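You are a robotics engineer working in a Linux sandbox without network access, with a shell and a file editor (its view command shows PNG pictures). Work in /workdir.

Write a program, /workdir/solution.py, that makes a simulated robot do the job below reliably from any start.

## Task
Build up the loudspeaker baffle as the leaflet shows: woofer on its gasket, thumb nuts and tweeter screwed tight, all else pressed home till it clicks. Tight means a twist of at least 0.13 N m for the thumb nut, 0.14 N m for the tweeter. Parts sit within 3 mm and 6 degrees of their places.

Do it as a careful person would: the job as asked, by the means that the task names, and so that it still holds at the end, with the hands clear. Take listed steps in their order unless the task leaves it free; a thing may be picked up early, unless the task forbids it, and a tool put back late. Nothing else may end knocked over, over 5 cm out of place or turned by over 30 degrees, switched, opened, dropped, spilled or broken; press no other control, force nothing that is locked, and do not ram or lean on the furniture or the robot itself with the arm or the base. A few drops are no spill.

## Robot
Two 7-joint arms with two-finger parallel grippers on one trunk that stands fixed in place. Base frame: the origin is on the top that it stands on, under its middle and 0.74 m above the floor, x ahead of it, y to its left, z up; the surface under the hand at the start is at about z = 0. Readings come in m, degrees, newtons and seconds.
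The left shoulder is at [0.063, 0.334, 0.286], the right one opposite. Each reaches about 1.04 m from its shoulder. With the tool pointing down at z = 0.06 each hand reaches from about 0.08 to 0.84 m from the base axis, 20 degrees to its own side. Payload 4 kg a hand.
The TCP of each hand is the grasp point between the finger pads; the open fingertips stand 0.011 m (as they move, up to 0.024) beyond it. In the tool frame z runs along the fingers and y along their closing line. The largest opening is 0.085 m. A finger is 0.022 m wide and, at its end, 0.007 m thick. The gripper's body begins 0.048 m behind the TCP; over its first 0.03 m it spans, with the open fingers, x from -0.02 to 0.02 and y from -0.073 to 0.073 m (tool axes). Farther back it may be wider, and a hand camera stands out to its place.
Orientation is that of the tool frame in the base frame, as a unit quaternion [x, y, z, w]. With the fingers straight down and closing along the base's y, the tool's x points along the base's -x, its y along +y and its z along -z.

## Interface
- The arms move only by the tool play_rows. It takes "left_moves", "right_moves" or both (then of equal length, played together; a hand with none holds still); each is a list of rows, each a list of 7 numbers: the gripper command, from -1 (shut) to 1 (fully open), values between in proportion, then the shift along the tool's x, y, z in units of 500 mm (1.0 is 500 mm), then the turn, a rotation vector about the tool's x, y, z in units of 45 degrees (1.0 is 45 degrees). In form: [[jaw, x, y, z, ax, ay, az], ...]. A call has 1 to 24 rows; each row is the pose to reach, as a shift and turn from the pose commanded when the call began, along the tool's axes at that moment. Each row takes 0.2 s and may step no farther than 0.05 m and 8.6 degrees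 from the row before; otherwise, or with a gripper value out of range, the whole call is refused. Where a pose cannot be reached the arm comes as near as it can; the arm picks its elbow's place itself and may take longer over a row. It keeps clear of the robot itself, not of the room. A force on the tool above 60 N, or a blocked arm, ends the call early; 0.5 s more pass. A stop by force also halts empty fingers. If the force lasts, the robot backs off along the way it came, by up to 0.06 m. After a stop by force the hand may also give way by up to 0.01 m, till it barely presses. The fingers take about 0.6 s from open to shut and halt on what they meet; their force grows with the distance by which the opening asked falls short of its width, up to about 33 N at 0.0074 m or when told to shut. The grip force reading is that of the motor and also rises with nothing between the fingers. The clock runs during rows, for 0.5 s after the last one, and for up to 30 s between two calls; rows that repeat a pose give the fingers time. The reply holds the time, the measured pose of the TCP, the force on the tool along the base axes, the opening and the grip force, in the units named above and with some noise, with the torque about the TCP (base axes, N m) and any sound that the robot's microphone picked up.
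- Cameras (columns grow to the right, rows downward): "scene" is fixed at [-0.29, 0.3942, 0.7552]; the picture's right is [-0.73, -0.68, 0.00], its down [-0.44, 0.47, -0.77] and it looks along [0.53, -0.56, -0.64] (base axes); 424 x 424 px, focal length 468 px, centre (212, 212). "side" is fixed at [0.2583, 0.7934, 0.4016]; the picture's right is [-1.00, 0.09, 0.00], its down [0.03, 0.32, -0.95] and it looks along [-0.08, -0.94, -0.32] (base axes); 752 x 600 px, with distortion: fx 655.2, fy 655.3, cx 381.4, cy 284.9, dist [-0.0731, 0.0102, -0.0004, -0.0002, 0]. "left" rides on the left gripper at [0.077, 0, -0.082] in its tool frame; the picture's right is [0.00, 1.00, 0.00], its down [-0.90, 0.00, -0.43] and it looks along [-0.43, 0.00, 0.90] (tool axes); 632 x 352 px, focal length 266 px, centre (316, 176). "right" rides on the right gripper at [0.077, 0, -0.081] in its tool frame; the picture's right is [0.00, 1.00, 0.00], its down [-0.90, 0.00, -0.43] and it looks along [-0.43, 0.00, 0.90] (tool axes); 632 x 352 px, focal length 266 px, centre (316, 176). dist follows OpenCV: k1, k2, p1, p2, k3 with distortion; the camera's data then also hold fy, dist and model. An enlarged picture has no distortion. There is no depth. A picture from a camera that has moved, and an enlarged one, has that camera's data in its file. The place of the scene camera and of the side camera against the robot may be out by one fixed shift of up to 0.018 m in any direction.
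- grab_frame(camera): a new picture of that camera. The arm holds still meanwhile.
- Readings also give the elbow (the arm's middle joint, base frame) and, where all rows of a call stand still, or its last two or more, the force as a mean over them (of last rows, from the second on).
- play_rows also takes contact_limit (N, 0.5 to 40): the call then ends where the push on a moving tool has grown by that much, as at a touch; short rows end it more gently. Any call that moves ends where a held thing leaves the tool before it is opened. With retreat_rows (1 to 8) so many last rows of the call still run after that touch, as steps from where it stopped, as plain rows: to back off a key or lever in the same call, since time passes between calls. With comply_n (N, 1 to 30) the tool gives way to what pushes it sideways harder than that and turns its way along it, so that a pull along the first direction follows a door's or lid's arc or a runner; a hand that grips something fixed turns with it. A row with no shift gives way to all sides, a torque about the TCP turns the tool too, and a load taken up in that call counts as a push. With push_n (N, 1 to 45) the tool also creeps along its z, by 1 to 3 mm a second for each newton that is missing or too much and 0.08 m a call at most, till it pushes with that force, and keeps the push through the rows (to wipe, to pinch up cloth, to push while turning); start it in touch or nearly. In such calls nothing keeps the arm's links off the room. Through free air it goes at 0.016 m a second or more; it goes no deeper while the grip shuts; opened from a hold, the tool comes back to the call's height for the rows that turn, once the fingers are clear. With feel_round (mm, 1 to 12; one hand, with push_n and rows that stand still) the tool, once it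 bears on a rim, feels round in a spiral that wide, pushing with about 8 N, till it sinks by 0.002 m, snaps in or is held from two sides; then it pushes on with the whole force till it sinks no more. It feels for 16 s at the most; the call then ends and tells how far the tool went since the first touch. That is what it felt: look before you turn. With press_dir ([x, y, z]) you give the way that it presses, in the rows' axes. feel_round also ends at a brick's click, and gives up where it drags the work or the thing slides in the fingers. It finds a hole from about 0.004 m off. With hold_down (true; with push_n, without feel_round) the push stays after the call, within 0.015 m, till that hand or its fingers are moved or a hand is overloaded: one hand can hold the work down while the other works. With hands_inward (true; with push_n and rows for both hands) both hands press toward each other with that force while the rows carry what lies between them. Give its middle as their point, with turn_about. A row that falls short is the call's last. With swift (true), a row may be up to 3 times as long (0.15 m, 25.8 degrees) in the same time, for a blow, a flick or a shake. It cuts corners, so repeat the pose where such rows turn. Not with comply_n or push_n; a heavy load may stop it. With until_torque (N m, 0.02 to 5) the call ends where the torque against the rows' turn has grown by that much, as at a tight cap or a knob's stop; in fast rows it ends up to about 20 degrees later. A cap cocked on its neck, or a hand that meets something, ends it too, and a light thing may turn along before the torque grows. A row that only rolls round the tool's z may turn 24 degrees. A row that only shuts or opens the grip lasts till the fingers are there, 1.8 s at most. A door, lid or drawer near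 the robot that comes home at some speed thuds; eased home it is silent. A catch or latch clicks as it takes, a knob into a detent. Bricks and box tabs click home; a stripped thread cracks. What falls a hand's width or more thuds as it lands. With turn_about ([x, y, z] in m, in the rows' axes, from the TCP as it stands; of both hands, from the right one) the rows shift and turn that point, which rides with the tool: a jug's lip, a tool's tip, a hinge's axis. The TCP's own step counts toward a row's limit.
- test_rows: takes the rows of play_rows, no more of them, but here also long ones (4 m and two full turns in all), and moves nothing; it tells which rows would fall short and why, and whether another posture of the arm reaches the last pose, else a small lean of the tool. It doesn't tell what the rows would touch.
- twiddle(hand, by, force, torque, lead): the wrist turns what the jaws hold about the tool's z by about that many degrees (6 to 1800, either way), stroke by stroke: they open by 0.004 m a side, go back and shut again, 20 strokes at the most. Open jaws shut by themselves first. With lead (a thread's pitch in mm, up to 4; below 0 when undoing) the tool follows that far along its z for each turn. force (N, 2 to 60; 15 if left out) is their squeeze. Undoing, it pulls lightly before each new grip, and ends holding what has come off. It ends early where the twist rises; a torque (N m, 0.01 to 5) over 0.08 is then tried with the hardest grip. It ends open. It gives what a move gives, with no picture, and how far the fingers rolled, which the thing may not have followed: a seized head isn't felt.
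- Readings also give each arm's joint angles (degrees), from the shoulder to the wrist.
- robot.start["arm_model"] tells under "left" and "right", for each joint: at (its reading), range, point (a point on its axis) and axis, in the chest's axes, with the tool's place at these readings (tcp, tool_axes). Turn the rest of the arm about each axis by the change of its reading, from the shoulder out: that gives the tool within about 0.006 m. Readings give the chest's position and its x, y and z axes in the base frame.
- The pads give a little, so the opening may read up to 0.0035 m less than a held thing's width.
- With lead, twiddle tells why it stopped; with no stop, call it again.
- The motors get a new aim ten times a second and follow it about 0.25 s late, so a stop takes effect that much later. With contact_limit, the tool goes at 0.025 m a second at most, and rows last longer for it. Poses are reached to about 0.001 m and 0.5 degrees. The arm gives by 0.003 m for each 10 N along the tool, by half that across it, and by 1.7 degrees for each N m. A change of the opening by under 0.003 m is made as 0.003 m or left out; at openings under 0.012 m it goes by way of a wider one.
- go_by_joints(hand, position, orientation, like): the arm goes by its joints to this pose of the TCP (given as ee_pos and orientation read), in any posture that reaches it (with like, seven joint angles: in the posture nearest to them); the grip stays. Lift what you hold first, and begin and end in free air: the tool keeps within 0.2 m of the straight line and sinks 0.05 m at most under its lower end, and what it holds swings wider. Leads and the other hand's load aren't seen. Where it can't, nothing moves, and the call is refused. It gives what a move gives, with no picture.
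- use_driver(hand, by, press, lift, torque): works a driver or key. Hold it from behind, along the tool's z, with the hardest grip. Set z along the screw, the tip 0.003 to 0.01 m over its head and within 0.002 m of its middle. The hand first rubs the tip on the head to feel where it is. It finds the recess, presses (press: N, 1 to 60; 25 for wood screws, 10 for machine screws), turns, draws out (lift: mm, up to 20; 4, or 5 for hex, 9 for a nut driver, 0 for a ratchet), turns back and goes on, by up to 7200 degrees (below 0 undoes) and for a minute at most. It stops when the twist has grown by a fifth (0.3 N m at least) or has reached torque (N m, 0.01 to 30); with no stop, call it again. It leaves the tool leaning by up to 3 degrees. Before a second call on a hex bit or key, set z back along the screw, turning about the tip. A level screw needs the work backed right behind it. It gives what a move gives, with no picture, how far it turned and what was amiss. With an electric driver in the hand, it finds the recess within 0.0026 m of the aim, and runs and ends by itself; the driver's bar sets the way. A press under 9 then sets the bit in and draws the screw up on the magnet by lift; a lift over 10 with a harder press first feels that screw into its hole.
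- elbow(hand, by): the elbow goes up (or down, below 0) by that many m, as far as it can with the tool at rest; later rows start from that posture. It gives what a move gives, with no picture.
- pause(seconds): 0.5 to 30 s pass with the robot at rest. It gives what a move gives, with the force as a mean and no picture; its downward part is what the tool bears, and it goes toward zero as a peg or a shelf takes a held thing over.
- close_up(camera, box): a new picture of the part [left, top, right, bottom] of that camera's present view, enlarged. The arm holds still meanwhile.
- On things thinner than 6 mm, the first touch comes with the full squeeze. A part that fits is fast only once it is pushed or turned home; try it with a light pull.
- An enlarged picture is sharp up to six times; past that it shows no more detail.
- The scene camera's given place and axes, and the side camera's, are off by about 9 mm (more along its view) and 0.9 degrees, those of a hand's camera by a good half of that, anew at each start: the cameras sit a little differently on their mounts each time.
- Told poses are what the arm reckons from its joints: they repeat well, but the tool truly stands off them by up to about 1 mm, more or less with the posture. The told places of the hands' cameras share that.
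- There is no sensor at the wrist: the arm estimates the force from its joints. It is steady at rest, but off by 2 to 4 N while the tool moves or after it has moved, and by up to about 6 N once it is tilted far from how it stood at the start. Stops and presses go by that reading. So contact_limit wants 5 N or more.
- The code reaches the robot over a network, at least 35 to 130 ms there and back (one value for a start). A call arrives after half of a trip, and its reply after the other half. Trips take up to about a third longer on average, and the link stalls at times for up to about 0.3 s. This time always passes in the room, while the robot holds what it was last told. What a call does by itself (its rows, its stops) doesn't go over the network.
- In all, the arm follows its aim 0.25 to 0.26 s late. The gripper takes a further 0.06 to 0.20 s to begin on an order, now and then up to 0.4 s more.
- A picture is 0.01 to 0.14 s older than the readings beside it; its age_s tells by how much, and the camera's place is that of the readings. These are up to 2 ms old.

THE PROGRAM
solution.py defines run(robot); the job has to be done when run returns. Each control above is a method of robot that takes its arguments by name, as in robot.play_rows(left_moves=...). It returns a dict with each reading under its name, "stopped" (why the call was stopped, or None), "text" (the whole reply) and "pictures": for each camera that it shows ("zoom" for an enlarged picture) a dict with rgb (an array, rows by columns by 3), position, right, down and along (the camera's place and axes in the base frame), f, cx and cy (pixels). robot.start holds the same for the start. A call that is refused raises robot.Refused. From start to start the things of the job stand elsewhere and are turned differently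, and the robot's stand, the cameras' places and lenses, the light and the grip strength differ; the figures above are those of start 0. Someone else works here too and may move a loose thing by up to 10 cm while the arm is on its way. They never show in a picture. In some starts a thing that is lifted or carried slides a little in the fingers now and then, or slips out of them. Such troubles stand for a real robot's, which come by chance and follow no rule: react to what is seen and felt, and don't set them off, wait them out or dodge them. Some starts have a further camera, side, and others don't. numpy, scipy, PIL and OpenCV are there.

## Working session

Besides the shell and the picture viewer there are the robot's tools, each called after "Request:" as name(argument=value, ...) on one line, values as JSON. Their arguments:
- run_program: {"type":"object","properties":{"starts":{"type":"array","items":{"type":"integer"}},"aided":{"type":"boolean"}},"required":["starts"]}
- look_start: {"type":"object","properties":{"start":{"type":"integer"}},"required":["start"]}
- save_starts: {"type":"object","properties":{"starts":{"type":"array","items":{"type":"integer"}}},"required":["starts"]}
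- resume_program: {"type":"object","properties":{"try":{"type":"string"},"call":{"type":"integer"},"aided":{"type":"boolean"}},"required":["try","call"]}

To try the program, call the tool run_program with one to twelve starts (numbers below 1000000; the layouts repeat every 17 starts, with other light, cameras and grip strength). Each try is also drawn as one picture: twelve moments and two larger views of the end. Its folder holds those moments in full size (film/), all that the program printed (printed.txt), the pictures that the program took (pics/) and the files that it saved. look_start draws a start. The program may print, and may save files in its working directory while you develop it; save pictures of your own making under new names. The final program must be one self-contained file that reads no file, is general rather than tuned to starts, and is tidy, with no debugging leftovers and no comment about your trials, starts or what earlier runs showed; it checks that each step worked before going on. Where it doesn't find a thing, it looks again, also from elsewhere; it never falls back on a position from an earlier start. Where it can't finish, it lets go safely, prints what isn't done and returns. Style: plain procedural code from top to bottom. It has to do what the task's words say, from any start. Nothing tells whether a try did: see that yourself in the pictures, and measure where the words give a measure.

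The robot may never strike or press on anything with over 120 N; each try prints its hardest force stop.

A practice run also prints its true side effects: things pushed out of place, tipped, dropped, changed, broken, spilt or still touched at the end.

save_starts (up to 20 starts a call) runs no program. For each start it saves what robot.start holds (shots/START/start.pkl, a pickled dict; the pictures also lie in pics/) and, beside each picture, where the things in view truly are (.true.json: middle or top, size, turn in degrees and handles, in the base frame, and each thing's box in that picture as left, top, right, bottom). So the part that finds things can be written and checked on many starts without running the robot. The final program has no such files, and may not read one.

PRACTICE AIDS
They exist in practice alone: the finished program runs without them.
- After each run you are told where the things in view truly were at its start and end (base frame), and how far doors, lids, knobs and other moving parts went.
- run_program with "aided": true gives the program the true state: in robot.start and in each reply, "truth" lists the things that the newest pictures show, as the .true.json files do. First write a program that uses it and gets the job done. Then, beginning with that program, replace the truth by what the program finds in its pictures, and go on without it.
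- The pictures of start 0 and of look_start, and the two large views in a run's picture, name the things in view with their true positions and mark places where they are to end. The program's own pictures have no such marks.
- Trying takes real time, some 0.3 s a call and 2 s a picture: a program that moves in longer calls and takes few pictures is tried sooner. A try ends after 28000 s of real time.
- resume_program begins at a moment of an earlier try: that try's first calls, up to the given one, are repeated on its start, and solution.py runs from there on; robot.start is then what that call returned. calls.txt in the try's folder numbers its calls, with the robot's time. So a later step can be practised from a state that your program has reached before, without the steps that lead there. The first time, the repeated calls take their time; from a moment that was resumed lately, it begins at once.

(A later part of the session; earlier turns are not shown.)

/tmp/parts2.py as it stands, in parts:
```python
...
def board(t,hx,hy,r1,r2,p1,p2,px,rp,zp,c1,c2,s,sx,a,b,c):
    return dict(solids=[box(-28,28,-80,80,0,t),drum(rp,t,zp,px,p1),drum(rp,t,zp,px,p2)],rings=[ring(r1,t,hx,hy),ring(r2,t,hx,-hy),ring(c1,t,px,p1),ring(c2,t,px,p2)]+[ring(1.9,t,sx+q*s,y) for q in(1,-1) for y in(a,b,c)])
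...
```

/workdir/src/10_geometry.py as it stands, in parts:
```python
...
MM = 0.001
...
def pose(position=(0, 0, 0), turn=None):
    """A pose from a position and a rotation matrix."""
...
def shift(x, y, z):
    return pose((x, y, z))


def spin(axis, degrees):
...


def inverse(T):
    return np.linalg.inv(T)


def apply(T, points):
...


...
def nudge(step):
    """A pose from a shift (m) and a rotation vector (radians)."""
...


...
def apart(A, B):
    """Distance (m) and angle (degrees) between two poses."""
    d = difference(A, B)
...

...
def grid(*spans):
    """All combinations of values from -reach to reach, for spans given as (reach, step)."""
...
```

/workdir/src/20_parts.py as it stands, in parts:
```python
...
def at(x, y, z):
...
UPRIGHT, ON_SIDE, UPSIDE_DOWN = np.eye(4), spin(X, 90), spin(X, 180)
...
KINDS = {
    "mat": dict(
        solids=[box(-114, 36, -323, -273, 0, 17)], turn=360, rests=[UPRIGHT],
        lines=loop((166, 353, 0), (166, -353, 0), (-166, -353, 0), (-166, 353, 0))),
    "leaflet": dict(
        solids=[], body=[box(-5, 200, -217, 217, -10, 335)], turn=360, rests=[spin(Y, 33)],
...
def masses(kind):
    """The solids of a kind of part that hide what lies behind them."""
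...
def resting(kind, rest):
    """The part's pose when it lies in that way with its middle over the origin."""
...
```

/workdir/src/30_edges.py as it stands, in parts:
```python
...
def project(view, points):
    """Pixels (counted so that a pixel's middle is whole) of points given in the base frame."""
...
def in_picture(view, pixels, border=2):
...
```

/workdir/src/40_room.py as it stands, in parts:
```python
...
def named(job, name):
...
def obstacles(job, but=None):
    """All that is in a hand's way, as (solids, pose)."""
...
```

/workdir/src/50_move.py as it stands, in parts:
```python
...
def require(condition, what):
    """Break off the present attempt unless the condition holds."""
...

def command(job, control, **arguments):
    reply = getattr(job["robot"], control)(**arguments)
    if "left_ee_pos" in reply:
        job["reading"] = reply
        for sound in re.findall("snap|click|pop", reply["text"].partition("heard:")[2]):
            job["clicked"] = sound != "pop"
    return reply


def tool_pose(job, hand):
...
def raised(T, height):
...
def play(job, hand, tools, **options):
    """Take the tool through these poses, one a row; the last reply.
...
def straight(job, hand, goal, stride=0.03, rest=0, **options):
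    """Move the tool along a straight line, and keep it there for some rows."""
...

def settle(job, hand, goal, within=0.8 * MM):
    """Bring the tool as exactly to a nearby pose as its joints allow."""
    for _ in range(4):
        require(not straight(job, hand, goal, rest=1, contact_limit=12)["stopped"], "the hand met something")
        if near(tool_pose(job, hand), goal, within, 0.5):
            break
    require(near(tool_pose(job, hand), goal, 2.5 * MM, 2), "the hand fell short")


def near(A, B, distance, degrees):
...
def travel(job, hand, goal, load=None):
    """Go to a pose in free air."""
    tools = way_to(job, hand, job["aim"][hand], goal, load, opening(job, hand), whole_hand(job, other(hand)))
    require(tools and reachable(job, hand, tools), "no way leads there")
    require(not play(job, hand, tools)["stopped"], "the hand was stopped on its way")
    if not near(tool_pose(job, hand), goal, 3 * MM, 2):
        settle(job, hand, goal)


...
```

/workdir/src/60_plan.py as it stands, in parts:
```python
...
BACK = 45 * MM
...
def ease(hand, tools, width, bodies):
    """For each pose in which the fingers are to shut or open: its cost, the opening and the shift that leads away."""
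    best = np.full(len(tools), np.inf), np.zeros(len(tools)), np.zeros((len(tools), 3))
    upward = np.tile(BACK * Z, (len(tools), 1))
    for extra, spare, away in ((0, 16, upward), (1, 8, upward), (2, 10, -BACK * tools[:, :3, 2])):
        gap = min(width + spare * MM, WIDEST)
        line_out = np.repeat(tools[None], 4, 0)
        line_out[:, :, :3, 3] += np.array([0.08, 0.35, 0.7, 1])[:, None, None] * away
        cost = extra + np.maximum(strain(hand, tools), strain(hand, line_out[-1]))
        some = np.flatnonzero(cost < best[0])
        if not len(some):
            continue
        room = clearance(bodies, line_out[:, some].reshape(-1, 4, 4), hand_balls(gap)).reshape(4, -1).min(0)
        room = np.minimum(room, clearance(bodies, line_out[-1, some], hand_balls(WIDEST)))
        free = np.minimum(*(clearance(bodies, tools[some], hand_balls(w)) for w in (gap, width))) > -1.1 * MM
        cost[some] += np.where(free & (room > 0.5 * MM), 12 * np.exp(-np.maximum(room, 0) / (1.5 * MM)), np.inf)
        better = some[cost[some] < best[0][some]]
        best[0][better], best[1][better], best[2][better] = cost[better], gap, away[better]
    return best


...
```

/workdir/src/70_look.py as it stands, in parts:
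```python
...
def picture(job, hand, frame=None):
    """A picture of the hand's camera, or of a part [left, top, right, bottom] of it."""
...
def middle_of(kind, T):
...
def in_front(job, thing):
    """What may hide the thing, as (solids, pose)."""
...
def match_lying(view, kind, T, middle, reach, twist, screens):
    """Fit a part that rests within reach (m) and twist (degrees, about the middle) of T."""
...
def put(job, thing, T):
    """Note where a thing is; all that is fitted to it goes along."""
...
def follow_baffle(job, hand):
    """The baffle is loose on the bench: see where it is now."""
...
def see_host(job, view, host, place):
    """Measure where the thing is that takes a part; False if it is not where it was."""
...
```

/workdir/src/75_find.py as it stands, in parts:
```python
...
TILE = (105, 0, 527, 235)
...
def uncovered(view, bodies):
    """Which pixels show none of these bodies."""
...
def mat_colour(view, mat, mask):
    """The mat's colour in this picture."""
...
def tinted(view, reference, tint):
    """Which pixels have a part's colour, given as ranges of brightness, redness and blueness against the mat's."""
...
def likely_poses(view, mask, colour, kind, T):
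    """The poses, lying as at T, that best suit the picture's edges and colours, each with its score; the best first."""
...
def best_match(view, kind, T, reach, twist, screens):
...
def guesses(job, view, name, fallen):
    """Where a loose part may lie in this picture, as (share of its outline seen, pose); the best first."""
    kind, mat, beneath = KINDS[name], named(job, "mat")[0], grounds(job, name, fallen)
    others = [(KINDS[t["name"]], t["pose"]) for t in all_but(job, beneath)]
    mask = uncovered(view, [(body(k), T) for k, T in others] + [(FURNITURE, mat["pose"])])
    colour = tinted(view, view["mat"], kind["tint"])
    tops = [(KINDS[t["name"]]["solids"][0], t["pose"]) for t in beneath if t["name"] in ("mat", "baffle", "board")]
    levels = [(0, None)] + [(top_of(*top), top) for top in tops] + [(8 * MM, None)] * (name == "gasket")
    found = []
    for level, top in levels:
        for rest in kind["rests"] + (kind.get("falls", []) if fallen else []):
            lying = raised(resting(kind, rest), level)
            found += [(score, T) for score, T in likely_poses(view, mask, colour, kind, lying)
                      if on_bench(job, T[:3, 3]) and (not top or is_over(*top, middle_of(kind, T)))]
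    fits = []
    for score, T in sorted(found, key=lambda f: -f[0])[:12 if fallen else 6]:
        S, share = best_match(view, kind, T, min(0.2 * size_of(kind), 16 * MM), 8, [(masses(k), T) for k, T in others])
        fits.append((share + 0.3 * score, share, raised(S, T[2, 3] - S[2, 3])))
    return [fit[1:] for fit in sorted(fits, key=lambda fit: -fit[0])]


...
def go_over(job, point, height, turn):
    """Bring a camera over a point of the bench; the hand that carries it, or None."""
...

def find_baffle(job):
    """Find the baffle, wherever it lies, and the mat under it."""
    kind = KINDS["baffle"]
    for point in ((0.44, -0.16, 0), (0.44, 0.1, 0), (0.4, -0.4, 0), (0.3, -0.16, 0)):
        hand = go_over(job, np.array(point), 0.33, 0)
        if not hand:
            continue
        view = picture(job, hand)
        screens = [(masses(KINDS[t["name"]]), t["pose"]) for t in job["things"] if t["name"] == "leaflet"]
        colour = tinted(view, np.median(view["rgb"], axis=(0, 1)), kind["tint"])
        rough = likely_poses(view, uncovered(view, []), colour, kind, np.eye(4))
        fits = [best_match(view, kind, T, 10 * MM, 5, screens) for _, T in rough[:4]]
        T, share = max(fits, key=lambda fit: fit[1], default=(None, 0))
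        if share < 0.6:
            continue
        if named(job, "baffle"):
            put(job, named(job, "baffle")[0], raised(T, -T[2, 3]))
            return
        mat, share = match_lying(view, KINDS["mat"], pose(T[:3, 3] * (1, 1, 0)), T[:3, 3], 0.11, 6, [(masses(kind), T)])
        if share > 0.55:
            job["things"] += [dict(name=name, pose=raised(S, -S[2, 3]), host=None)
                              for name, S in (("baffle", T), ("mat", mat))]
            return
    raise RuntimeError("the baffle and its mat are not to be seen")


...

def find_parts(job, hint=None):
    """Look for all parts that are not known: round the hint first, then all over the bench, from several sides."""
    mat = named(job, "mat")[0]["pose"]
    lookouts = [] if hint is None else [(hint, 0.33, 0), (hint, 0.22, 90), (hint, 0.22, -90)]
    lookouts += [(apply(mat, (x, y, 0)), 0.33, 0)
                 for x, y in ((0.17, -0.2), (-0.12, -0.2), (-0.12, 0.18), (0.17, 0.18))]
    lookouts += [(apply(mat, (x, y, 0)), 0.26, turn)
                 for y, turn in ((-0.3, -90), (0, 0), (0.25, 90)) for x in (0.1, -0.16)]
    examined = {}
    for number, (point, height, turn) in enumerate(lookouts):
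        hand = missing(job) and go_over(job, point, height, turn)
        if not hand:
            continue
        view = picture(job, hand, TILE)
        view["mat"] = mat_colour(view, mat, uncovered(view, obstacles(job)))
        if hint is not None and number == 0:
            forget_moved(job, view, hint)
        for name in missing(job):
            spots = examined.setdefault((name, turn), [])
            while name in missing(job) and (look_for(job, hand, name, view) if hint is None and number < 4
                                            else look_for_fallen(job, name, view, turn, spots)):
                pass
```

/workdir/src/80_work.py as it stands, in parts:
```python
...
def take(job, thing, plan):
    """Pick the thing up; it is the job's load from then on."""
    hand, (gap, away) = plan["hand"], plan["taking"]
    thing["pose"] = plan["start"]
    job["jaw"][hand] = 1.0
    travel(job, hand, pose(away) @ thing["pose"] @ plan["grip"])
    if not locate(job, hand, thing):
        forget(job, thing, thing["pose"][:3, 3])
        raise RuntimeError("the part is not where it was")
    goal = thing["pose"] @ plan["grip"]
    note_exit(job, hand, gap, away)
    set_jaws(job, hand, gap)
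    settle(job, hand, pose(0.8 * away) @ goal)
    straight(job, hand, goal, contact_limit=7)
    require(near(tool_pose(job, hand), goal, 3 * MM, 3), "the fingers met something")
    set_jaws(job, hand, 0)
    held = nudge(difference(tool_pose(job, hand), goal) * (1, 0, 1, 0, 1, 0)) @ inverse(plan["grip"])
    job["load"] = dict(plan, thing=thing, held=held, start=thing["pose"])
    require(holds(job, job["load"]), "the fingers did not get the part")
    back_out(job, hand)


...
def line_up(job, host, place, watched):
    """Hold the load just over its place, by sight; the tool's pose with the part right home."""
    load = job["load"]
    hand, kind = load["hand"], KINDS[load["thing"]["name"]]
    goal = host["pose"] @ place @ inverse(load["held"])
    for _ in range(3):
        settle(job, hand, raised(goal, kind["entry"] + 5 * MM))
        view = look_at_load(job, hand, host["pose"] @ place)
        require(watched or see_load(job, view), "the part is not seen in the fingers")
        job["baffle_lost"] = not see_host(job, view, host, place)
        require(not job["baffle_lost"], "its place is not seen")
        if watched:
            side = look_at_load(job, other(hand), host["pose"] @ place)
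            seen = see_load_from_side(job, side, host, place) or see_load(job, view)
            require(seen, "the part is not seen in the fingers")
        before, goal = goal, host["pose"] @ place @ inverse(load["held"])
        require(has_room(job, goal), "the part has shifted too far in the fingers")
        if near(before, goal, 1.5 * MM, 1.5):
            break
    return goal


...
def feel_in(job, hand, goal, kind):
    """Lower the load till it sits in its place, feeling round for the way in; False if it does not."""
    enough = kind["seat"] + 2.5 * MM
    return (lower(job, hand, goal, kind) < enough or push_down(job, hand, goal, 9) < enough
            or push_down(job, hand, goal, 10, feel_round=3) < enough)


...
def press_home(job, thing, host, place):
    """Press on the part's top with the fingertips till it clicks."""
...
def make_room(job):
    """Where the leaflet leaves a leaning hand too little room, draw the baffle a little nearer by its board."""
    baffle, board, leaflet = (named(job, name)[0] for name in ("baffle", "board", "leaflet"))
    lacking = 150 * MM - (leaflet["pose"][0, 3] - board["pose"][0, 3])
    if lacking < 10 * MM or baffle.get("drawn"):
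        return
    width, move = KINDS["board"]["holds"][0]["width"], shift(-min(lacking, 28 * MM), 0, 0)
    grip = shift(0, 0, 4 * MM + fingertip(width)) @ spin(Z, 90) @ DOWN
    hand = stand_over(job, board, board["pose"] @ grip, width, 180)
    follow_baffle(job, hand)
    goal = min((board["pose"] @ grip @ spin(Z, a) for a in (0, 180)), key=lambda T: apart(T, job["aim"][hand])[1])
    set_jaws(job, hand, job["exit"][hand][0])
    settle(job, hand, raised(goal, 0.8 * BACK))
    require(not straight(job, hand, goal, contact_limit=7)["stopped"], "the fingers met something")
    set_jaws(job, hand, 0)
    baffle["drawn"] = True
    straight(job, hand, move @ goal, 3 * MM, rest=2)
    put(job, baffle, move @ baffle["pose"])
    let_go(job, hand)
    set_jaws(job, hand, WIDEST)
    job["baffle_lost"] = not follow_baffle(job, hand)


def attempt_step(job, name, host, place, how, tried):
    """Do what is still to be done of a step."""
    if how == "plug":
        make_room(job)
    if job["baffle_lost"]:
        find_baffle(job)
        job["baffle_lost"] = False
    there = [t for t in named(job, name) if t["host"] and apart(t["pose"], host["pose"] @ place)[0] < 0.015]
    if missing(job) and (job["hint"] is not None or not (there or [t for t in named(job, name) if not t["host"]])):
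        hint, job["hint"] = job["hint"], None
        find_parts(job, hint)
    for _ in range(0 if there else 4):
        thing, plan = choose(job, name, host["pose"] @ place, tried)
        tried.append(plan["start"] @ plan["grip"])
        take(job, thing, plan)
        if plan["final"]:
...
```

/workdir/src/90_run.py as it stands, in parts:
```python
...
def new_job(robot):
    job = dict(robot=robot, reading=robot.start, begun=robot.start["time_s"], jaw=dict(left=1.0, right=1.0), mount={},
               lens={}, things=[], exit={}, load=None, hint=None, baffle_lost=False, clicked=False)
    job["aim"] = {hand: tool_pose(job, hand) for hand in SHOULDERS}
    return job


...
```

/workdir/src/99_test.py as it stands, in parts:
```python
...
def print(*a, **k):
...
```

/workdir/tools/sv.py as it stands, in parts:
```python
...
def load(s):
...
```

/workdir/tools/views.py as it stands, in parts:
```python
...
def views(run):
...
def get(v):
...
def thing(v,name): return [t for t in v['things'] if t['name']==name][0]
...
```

View /tmp/a.png

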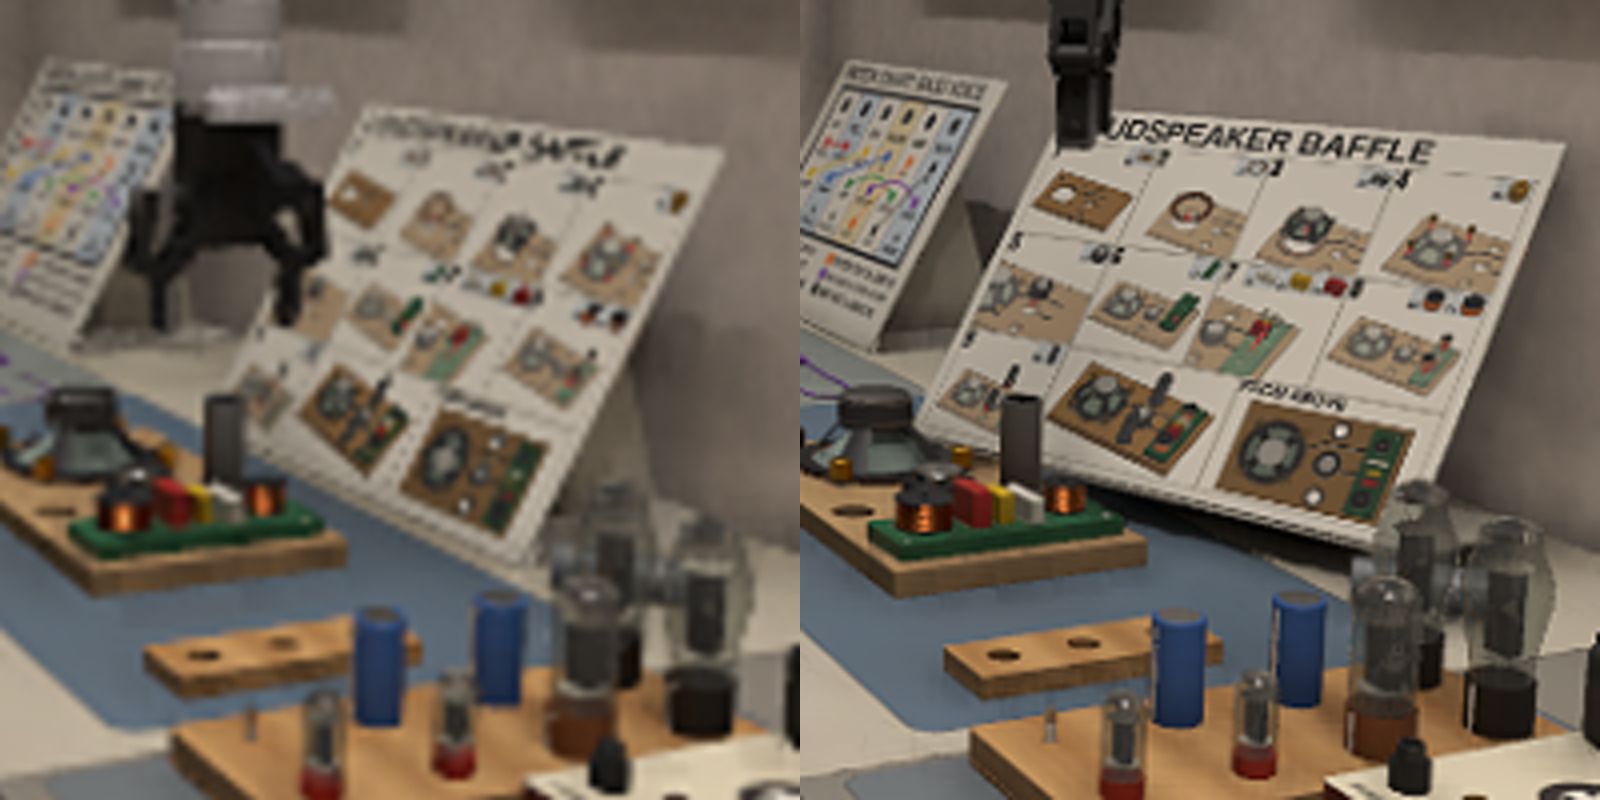

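```bash
cd /workdir; python - <<'E'
import json,glob
exec(''.join(open(f).read() for f in sorted(glob.glob('/workdir/src/*.py')) if f.split('/')[-1]<'95'))
from scipy.optimize import least_squares
j=json.load(open('runs/024_start36/pics/000_scene.json'))
cam=dict(pose=pose(j['position'],np.array([j['right'],j['down'],j['along']]).T),f=j['f'],centre=np.array([212,212.]))
C=np.array([(0,210,320),(0,-210,320),(0,-210,0),(0,210,0)])*MM
T0=pose((0.5506,-0.2876,0))@spin(Z,1.8)@spin(Y,33)
px=lambda p,o:(np.array([200,120])+(np.array(p,float)-(o,0))/4)*424/400
before=px([(365,107),(725,150),(520,565),(205,405)],0);after=px([(1080,110),(1565,145),(1405,555),(915,430)],800)
off=before-project(cam,apply(T0,C));print(off.round(1))
after=after-off.mean(0)
r=least_squares(lambda d:(project(cam,apply(pose(T0[:3,3])@nudge(d)@pose(-T0[:3,3])@T0,C))-after).ravel(),np.zeros(6))
print((r.x[:3]*1000).round(),np.degrees(r.x[3:]).round(1),r.fun.round(1));print((apply(pose(T0[:3,3])@nudge(r.x)@pose(-T0[:3,3])@T0,C)*1000).round(),(apply(T0,C)*1000).round())
E
```

```text
[[-11.    8.1]
 [-13.1   8.2]
 [ -3.1   5. ]
 [ -3.4   0.6]]
[ -7. -25.   6.] [-0.5  5.4 22.5] [-0.6 -0.7  0.7  0.7 -0.6 -0.8  0.4  0.9]
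[[ 640.  -42.  260.]
 [ 813. -425.  254.]
 [ 630. -503.    4.]
 [ 457. -121.    9.]] [[ 718.  -72.  268.]
 [ 731. -492.  268.]
 [ 557. -497.    0.]
 [ 544.  -78.    0.]]
```

```bash
cd /workdir; cat > /tmp/lf.py <<'E'
exec(open('/workdir/tools/views.py').read())
import time
rng=np.random.default_rng(1)
kind=KINDS['leaflet']
for s in range(29,41):
    V=views(f'024_start{s}/');ks=sorted(V);v=get(V[ks[5]]);L=thing(V[ks[-1]],'leaflet')['pose']
    out=[]
    for n in range(3):
        a=rng.uniform(0,6.28);r=rng.uniform(0.04,0.1);P=shift(r*np.cos(a),r*np.sin(a),0)@pose(L[:3,3])@spin(Z,rng.uniform(-30,30))@pose(-L[:3,3])@L
        t0=time.time()
        fits=[match_lying(v,kind,pose(P[:3,3]+(x,y,0))@spin(Z,yaw)@pose(-P[:3,3])@P,P[:3,3]+(x,y,0),0.04,4,[]) for x,y,yaw in grid((0.07,0.07),(0.07,0.07),(32,8))]
        fits.sort(key=lambda f:-f[1]);T,sh=fits[0]
        wrong=max([f[1] for f in fits if apart(f[0],L)[0]>0.025]+[0])
        out.append('%.2f d%.0f a%.1f w%.2f %.0fs'%(sh,apart(T,L)[0]*1000,apart(T,L)[1],wrong,time.time()-t0))
    print(s,' | '.join(out),flush=True)
E
timeout 500 python /tmp/lf.py
```

```text
29 0.88 d0 a0.0 w0.68 7s | 0.88 d0 a0.1 w0.73 5s | 0.81 d4 a0.0 w0.59 6s
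30 0.67 d6 a1.4 w0.62 4s | 0.89 d0 a0.2 w0.62 5s | 0.89 d0 a0.2 w0.63 6s
31 0.87 d0 a0.1 w0.64 4s | 0.88 d0 a0.0 w0.76 3s | 0.88 d0 a0.1 w0.57 4s
32 0.87 d0 a0.1 w0.79 4s | 0.88 d0 a0.0 w0.65 6s | 0.69 d6 a1.8 w0.59 5s
33 0.81 d8 a0.9 w0.74 4s | 0.88 d9 a0.1 w0.76 3s | 0.88 d8 a0.1 w0.56 6s
34 0.82 d0 a0.0 w0.71 6s | 0.83 d0 a0.0 w0.69 4s | 0.82 d0 a0.0 w0.66 5s
35 0.83 d3 a1.0 w0.63 4s | 0.78 d6 a1.9 w0.74 5s | 0.88 d0 a0.0 w0.75 5s
36 0.88 d4 a0.0 w0.63 7s | 0.78 d2 a1.0 w0.68 4s | 0.88 d4 a0.0 w0.66 5s
37 0.91 d0 a0.1 w0.70 5s | 0.92 d0 a0.1 w0.71 3s | 0.76 d7 a1.9 w0.59 5s
38 0.89 d0 a0.1 w0.68 5s | 0.68 d6 a1.5 w0.56 5s | 0.89 d0 a0.1 w0.61 5s
39 0.68 d2 a0.1 w0.57 6s | 0.89 d7 a2.0 w0.67 5s | 0.89 d7 a2.0 w0.65 4s
40 0.89 d0 a0.0 w0.72 6s | 0.89 d0 a0.0 w0.69 4s | 0.89 d0 a0.0 w0.76 6s
```

```bash
cd /workdir; cat > /tmp/tb.py <<'E'
exec(open('/workdir/tools/views.py').read())
V=views('024_start35/');ks=sorted(V)
T=pose((0.506,-0.198,0));out=[]
for k in ks[:45]:
    v=get(V[k])
    if abs(v['f']/266-632/422)<0.15 and v['pose'][2,3]>0.39 and in_picture(v,project(v,T[:3,3]),0):
        job=dict(things=[dict(t,host=None) for t in v['things']])
        if not named(job,'leaflet'): continue
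        v['mat']=mat_colour(v,named(job,'mat')[0]['pose'],uncovered(v,obstacles(job)))
        print(k,[(round(s,2),(middle_of(KINDS['tube'],S)*1000).round().tolist()) for s,S in guesses(job,v,'tube',False)][:4], match_lying(v,KINDS['tube'],T,T[:3,3],0.005,0,[])[1])
        out.append(v['rgb'].astype(np.uint8)[...,::-1]*(0.5+0.5*uncovered(v,obstacles(job)))[...,None])
cv2.imwrite('/tmp/a.png',np.vstack(out[:3]))
E
python /tmp/tb.py
```

```text
18 [(np.float64(0.84), [640.0, -370.0, 18.0]), (np.float64(0.6), [507.0, -358.0, 40.0]), (np.float64(0.59), [512.0, -507.0, 18.0]), (np.float64(0.45), [529.0, -91.0, 40.0])] 0.8787878787878788
52 [(np.float64(0.56), [387.0, 299.0, 18.0]), (np.float64(0.55), [461.0, 305.0, 18.0]), (np.float64(0.46), [451.0, 165.0, 18.0]), (np.float64(0.42), [483.0, 142.0, 18.0])] 0.8222222222222222[ WARN:0@4.706] global loadsave.cpp:1063 imwrite_ Unsupported depth image for selected encoder is fallbacked to CV_8U.
```

View /tmp/a.png

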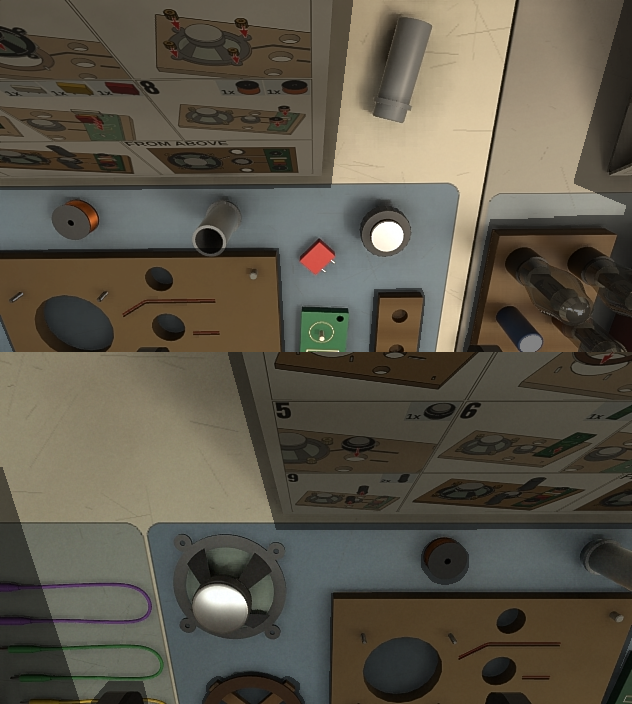

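```bash
cd /workdir; cat >> /tmp/tb.py <<'E'
v=get(V[18]);job=dict(things=[dict(t,host=None) for t in v['things']]);mat=named(job,'mat')[0]
v['mat']=mat_colour(v,mat['pose'],uncovered(v,obstacles(job)));kind=KINDS['tube']
mask=uncovered(v,obstacles(job));colour=tinted(v,v['mat'],kind['tint'])
print([(round(s,2),(S[:3,3]*1000).round().tolist()) for s,S in likely_poses(v,mask,colour,kind,resting(kind,UPRIGHT))])
print([(round(s,2),(S[:3,3]*1000).round().tolist()) for s,S in likely_poses(v,mask,colour,kind,resting(kind,kind['rests'][1]))])
cv2.imwrite('/tmp/b.png',(colour*255*(0.5+0.5*mask)).astype(np.uint8))
E
python /tmp/tb.py 2>&1 | tail -2
```

```text
[(np.float64(1.68), [507.0, -358.0, 0.0]), (np.float64(1.56), [522.0, -79.0, 0.0]), (np.float64(1.44), [622.0, -353.0, 0.0]), (np.float64(1.4), [668.0, -453.0, 0.0]), (np.float64(1.38), [627.0, -453.0, 0.0]), (np.float64(1.32), [527.0, -210.0, 0.0]), (np.float64(1.32), [668.0, -494.0, 0.0]), (np.float64(1.29), [506.0, -200.0, 0.0]), (np.float64(1.18), [634.0, -494.0, 0.0]), (np.float64(1.16), [632.0, -478.0, 0.0]), (np.float64(1.16), [657.0, -363.0, 0.0])]
[(np.float64(2.35), [602.0, -360.0, 19.0]), (np.float64(1.97), [676.0, -544.0, 19.0]), (np.float64(1.76), [629.0, -544.0, 19.0]), (np.float64(1.62), [522.0, -544.0, 19.0]), (np.float64(1.26), [458.0, -169.0, 19.0]), (np.float64(1.17), [488.0, -106.0, 19.0]), (np.float64(1.12), [488.0, 17.0, 19.0]), (np.float64(1.11), [451.0, -327.0, 19.0]), (np.float64(1.05), [622.0, -364.0, 19.0])]
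```

```bash
cd /workdir; cp -r src src_bak_1715; python - <<'E'
def sub(f,a,b,n=1):
    s=open('src/'+f).read(); assert s.count(a)==n,(f,a,s.count(a)); open('src/'+f,'w').write(s.replace(a,b))
sub('60_plan.py','(2, 10, -BACK * tools[:, :3, 2])):','(2, 10, -BACK * tools[:, :3, 2]), (3, 5, upward)):')
sub('80_work.py','enough = kind["seat"] + 2.5 * MM','enough = kind["seat"] + 2 * MM')
sub('75_find.py','[:12 if fallen else 6]:','[:12 if fallen else 8 * len(kind["rests"])]:')
s=open('src/75_find.py').read()
a=s.index('def find_baffle');b=s.index('def find_parts')
s=s[:a]+'''def baffle_shape(job):
    """The baffle's shape, with all that is fitted to it as bulk that hides some of its edges."""
    bulk = [(shape, apply(inverse(named(job, "baffle")[0]["pose"]) @ t["pose"], middle), half)
            for t in job["things"] if t["host"] for shape, middle, half in masses(KINDS[t["name"]])]
    return dict(KINDS["baffle"], bulk=bulk)


def note_place(job, name, T):
    """Note where one of the room's loose things stands on the bench."""
    if not named(job, name):
        job["things"].append(dict(name=name, pose=T, host=None))
    put(job, named(job, name)[0], raised(T, -T[2, 3]))


def find_baffle(job):
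    """Find the baffle, wherever it lies, and the mat under it."""
    kind = baffle_shape(job)
    for point in ((0.44, -0.16, 0), (0.44, 0.1, 0), (0.4, -0.4, 0), (0.3, -0.16, 0)):
        hand = go_over(job, np.array(point), 0.33, 0)
        if not hand:
            continue
        view = picture(job, hand)
        colour = tinted(view, np.median(view["rgb"], axis=(0, 1)), kind["tint"])
        rough = likely_poses(view, uncovered(view, []), colour, KINDS["baffle"], np.eye(4))
        fits = [best_match(view, kind, T, 10 * MM, 5, []) for _, T in rough[:4]]
        T, share = max(fits, key=lambda fit: fit[1], default=(None, 0))
        if share > 0.6 and not named(job, "mat"):
            middle = T[:3, 3] * (1, 1, 0)
            mat, mat_share = match_lying(view, KINDS["mat"], pose(middle), middle, 0.11, 6, [(masses(kind), T)])
            if mat_share > 0.55:
                note_place(job, "mat", mat)
        if share > 0.6 and named(job, "mat"):
            note_place(job, "baffle", T)
            return
    raise RuntimeError("the baffle and its mat are not to be seen")


def find_leaflet(job):
    """The leaflet stands loose somewhere behind the mat, in the way of the hands."""
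    kind, mat = KINDS["leaflet"], named(job, "mat")[0]["pose"]
    stands = [mat @ at(174 + x, y, 0) @ spin(Z, yaw) @ kind["rests"][0] for x, y, yaw in grid((70, 70), (70, 70), (32, 8))]
    for point in ((0.17, -0.2, 0), (0.17, -0.05, 0), (0.12, 0.1, 0)):
        hand = go_over(job, apply(mat, point), 0.33, 0)
        if not hand:
            continue
        view, screens = picture(job, hand, TILE), in_front(job, None)
        T, share = max((match_lying(view, kind, T, T[:3, 3], 0.04, 4, screens) for T in stands), key=lambda fit: fit[1])
        T, share = match_lying(view, kind, T, T[:3, 3], 0.015, 3, screens)
        if share > 0.6:
            note_place(job, "leaflet", T)
            return
    raise RuntimeError("the leaflet is not to be seen")


'''+s[b:]
s=s.replace('''    stands = [mat @ at(174 + x, y, 0) @ spin(Z, yaw) @ kind["rests"][0] for x, y, yaw in grid((70, 70), (70, 70), (32, 8))]''','''    stands = [mat @ at(174 + x, y, 0) @ spin(Z, yaw) @ kind["rests"][0]
              for x, y, yaw in grid((70, 70), (70, 70), (32, 8))]''')
open('src/75_find.py','w').write(s)
# unexpected touch: look at the room anew
sub('50_move.py','''def command(job, control, **arguments):''','''def trust(job, condition, what):
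    """Like require, for a condition that fails if the room is not as it was last seen."""
    job["unsure"] |= not condition
    require(condition, what)


def command(job, control, **arguments):''')
sub('50_move.py','''        require(not straight(job, hand, goal, rest=1, contact_limit=12)["stopped"], "the hand met something")''','''        check_way(job, straight(job, hand, goal, rest=1, contact_limit=12))''')
sub('50_move.py','''    require(not play(job, hand, tools)["stopped"], "the hand was stopped on its way")''','''    check_way(job, play(job, hand, tools))''')
sub('50_move.py','''def settle(job, hand, goal, within=0.8 * MM):''','''def check_way(job, reply):
    """A move through free air has to end with nothing lost and nothing touched."""
    require("left the tool" not in (reply["stopped"] or ""), "the part slipped out of the fingers")
    trust(job, not reply["stopped"], "the hand met something")


def settle(job, hand, goal, within=0.8 * MM):''')
sub('80_work.py','''    require(near(tool_pose(job, hand), goal, 3 * MM, 3), "the fingers met something")''','''    trust(job, near(tool_pose(job, hand), goal, 3 * MM, 3), "the fingers met something")''')
sub('80_work.py','''        job["baffle_lost"] = not see_host(job, view, host, place)
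        require(not job["baffle_lost"], "its place is not seen")
''','''        trust(job, see_host(job, view, host, place), "its place is not seen")
''')
sub('80_work.py','''    follow_baffle(job, hand)
    goal = min(''','''    trust(job, follow_baffle(job, hand), "the baffle is not where it was")
    goal = min(''')
sub('80_work.py','''    baffle["drawn"] = True
''','''    baffle["drawn"] = job["clicked"] = True
''')
sub('80_work.py','''    job["baffle_lost"] = not follow_baffle(job, hand)
''','''    board["popped"], job["clicked"] = not job["clicked"], False
    trust(job, follow_baffle(job, hand), "the baffle is not where it was drawn")
''')
sub('80_work.py','''    if how == "plug":
        make_room(job)
    if job["baffle_lost"]:
        find_baffle(job)
        job["baffle_lost"] = False
''','''    if job["unsure"]:
        job["unsure"] = False
        find_baffle(job)
        find_leaflet(job)
    if how == "plug":
        make_room(job)
    if host.get("popped"):
        press_home(job, host, host["host"], inverse(host["host"]["pose"]) @ host["pose"])
        host["popped"] = False
''')
sub('80_work.py','''    if lacking < 10 * MM or baffle.get("drawn"):''','''    if lacking < 10 * MM or baffle.get("drawn"):''')
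sub('90_run.py','baffle_lost=False','unsure=False')
E
sed -n '/^def make_room/,/^def attempt_step/p' src/80_work.py; grep -h "fit baffle" -A0 /dev/null; awk '/=== STEP 8/,/PLAN/' runs/024_start38/log.txt | grep fit; grep -c baffle_lost src/[1-9]0*.py
```

```text
def make_room(job):
    """Where the leaflet leaves a leaning hand too little room, draw the baffle a little nearer by its board."""
    baffle, board, leaflet = (named(job, name)[0] for name in ("baffle", "board", "leaflet"))
    lacking = 150 * MM - (leaflet["pose"][0, 3] - board["pose"][0, 3])
    if lacking < 10 * MM or baffle.get("drawn"):
        return
    width, move = KINDS["board"]["holds"][0]["width"], shift(-min(lacking, 28 * MM), 0, 0)
    grip = shift(0, 0, 4 * MM + fingertip(width)) @ spin(Z, 90) @ DOWN
    hand = stand_over(job, board, board["pose"] @ grip, width, 180)
    trust(job, follow_baffle(job, hand), "the baffle is not where it was")
    goal = min((board["pose"] @ grip @ spin(Z, a) for a in (0, 180)), key=lambda T: apart(T, job["aim"][hand])[1])
    set_jaws(job, hand, job["exit"][hand][0])
    settle(job, hand, raised(goal, 0.8 * BACK))
    require(not straight(job, hand, goal, contact_limit=7)["stopped"], "the fingers met something")
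    set_jaws(job, hand, 0)
    baffle["drawn"] = job["clicked"] = True
    straight(job, hand, move @ goal, 3 * MM, rest=2)
    put(job, baffle, move @ baffle["pose"])
    let_go(job, hand)
    set_jaws(job, hand, WIDEST)
    board["popped"], job["clicked"] = not job["clicked"], False
    trust(job, follow_baffle(job, hand), "the baffle is not where it was drawn")


def attempt_step(job, name, host, place, how, tried):
   fit baffle 0.99 moved [0.0, 0.0, 0.0] [0.0, 0.0, 0.0] at [431.0, -303.3, 0.3]
   fit baffle 0.99 moved [2.6, -0.8, 0.1] [0.0, 0.0, -1.0] at [407.7, -304.3, 0.1]
src/10_geometry.py:0
src/20_parts.py:0
src/30_edges.py:0
src/40_room.py:0
src/50_move.py:0
src/60_plan.py:0
src/70_look.py:0
src/80_work.py:0
src/90_run.py:0
```

```bash
cd /workdir && ls && ls src && wc -l src/* && python tools/build.py --final && python tools/lint.py; wc -l solution.py
```

```text
pics
runs
shots
solution.py
src
src_bak_0320
src_bak_0540
src_bak_0720
src_bak_1545
src_bak_1715
start0
summ.txt
tools
10_geometry.py
20_parts.py
30_edges.py
40_room.py
50_move.py
60_plan.py
70_look.py
75_find.py
80_work.py
90_run.py
95_debug.py
96_drop.py
96_exp.py
96_map.py
96_torque.py
97_survey.py
98_pos.py
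99_test.py
    87 src/10_geometry.py
   198 src/20_parts.py
   175 src/30_edges.py
   190 src/40_room.py
   190 src/50_move.py
   135 src/60_plan.py
   229 src/70_look.py
   329 src/75_find.py
   420 src/80_work.py
    42 src/90_run.py
    89 src/95_debug.py
    55 src/96_drop.py
    57 src/96_exp.py
    41 src/96_map.py
    41 src/96_torque.py
    23 src/97_survey.py
    19 src/98_pos.py
    24 src/99_test.py
  2344 total
unused {'FINGER_EDGES', 'run'}
long []
blank [457, 973]
1995 solution.py
```

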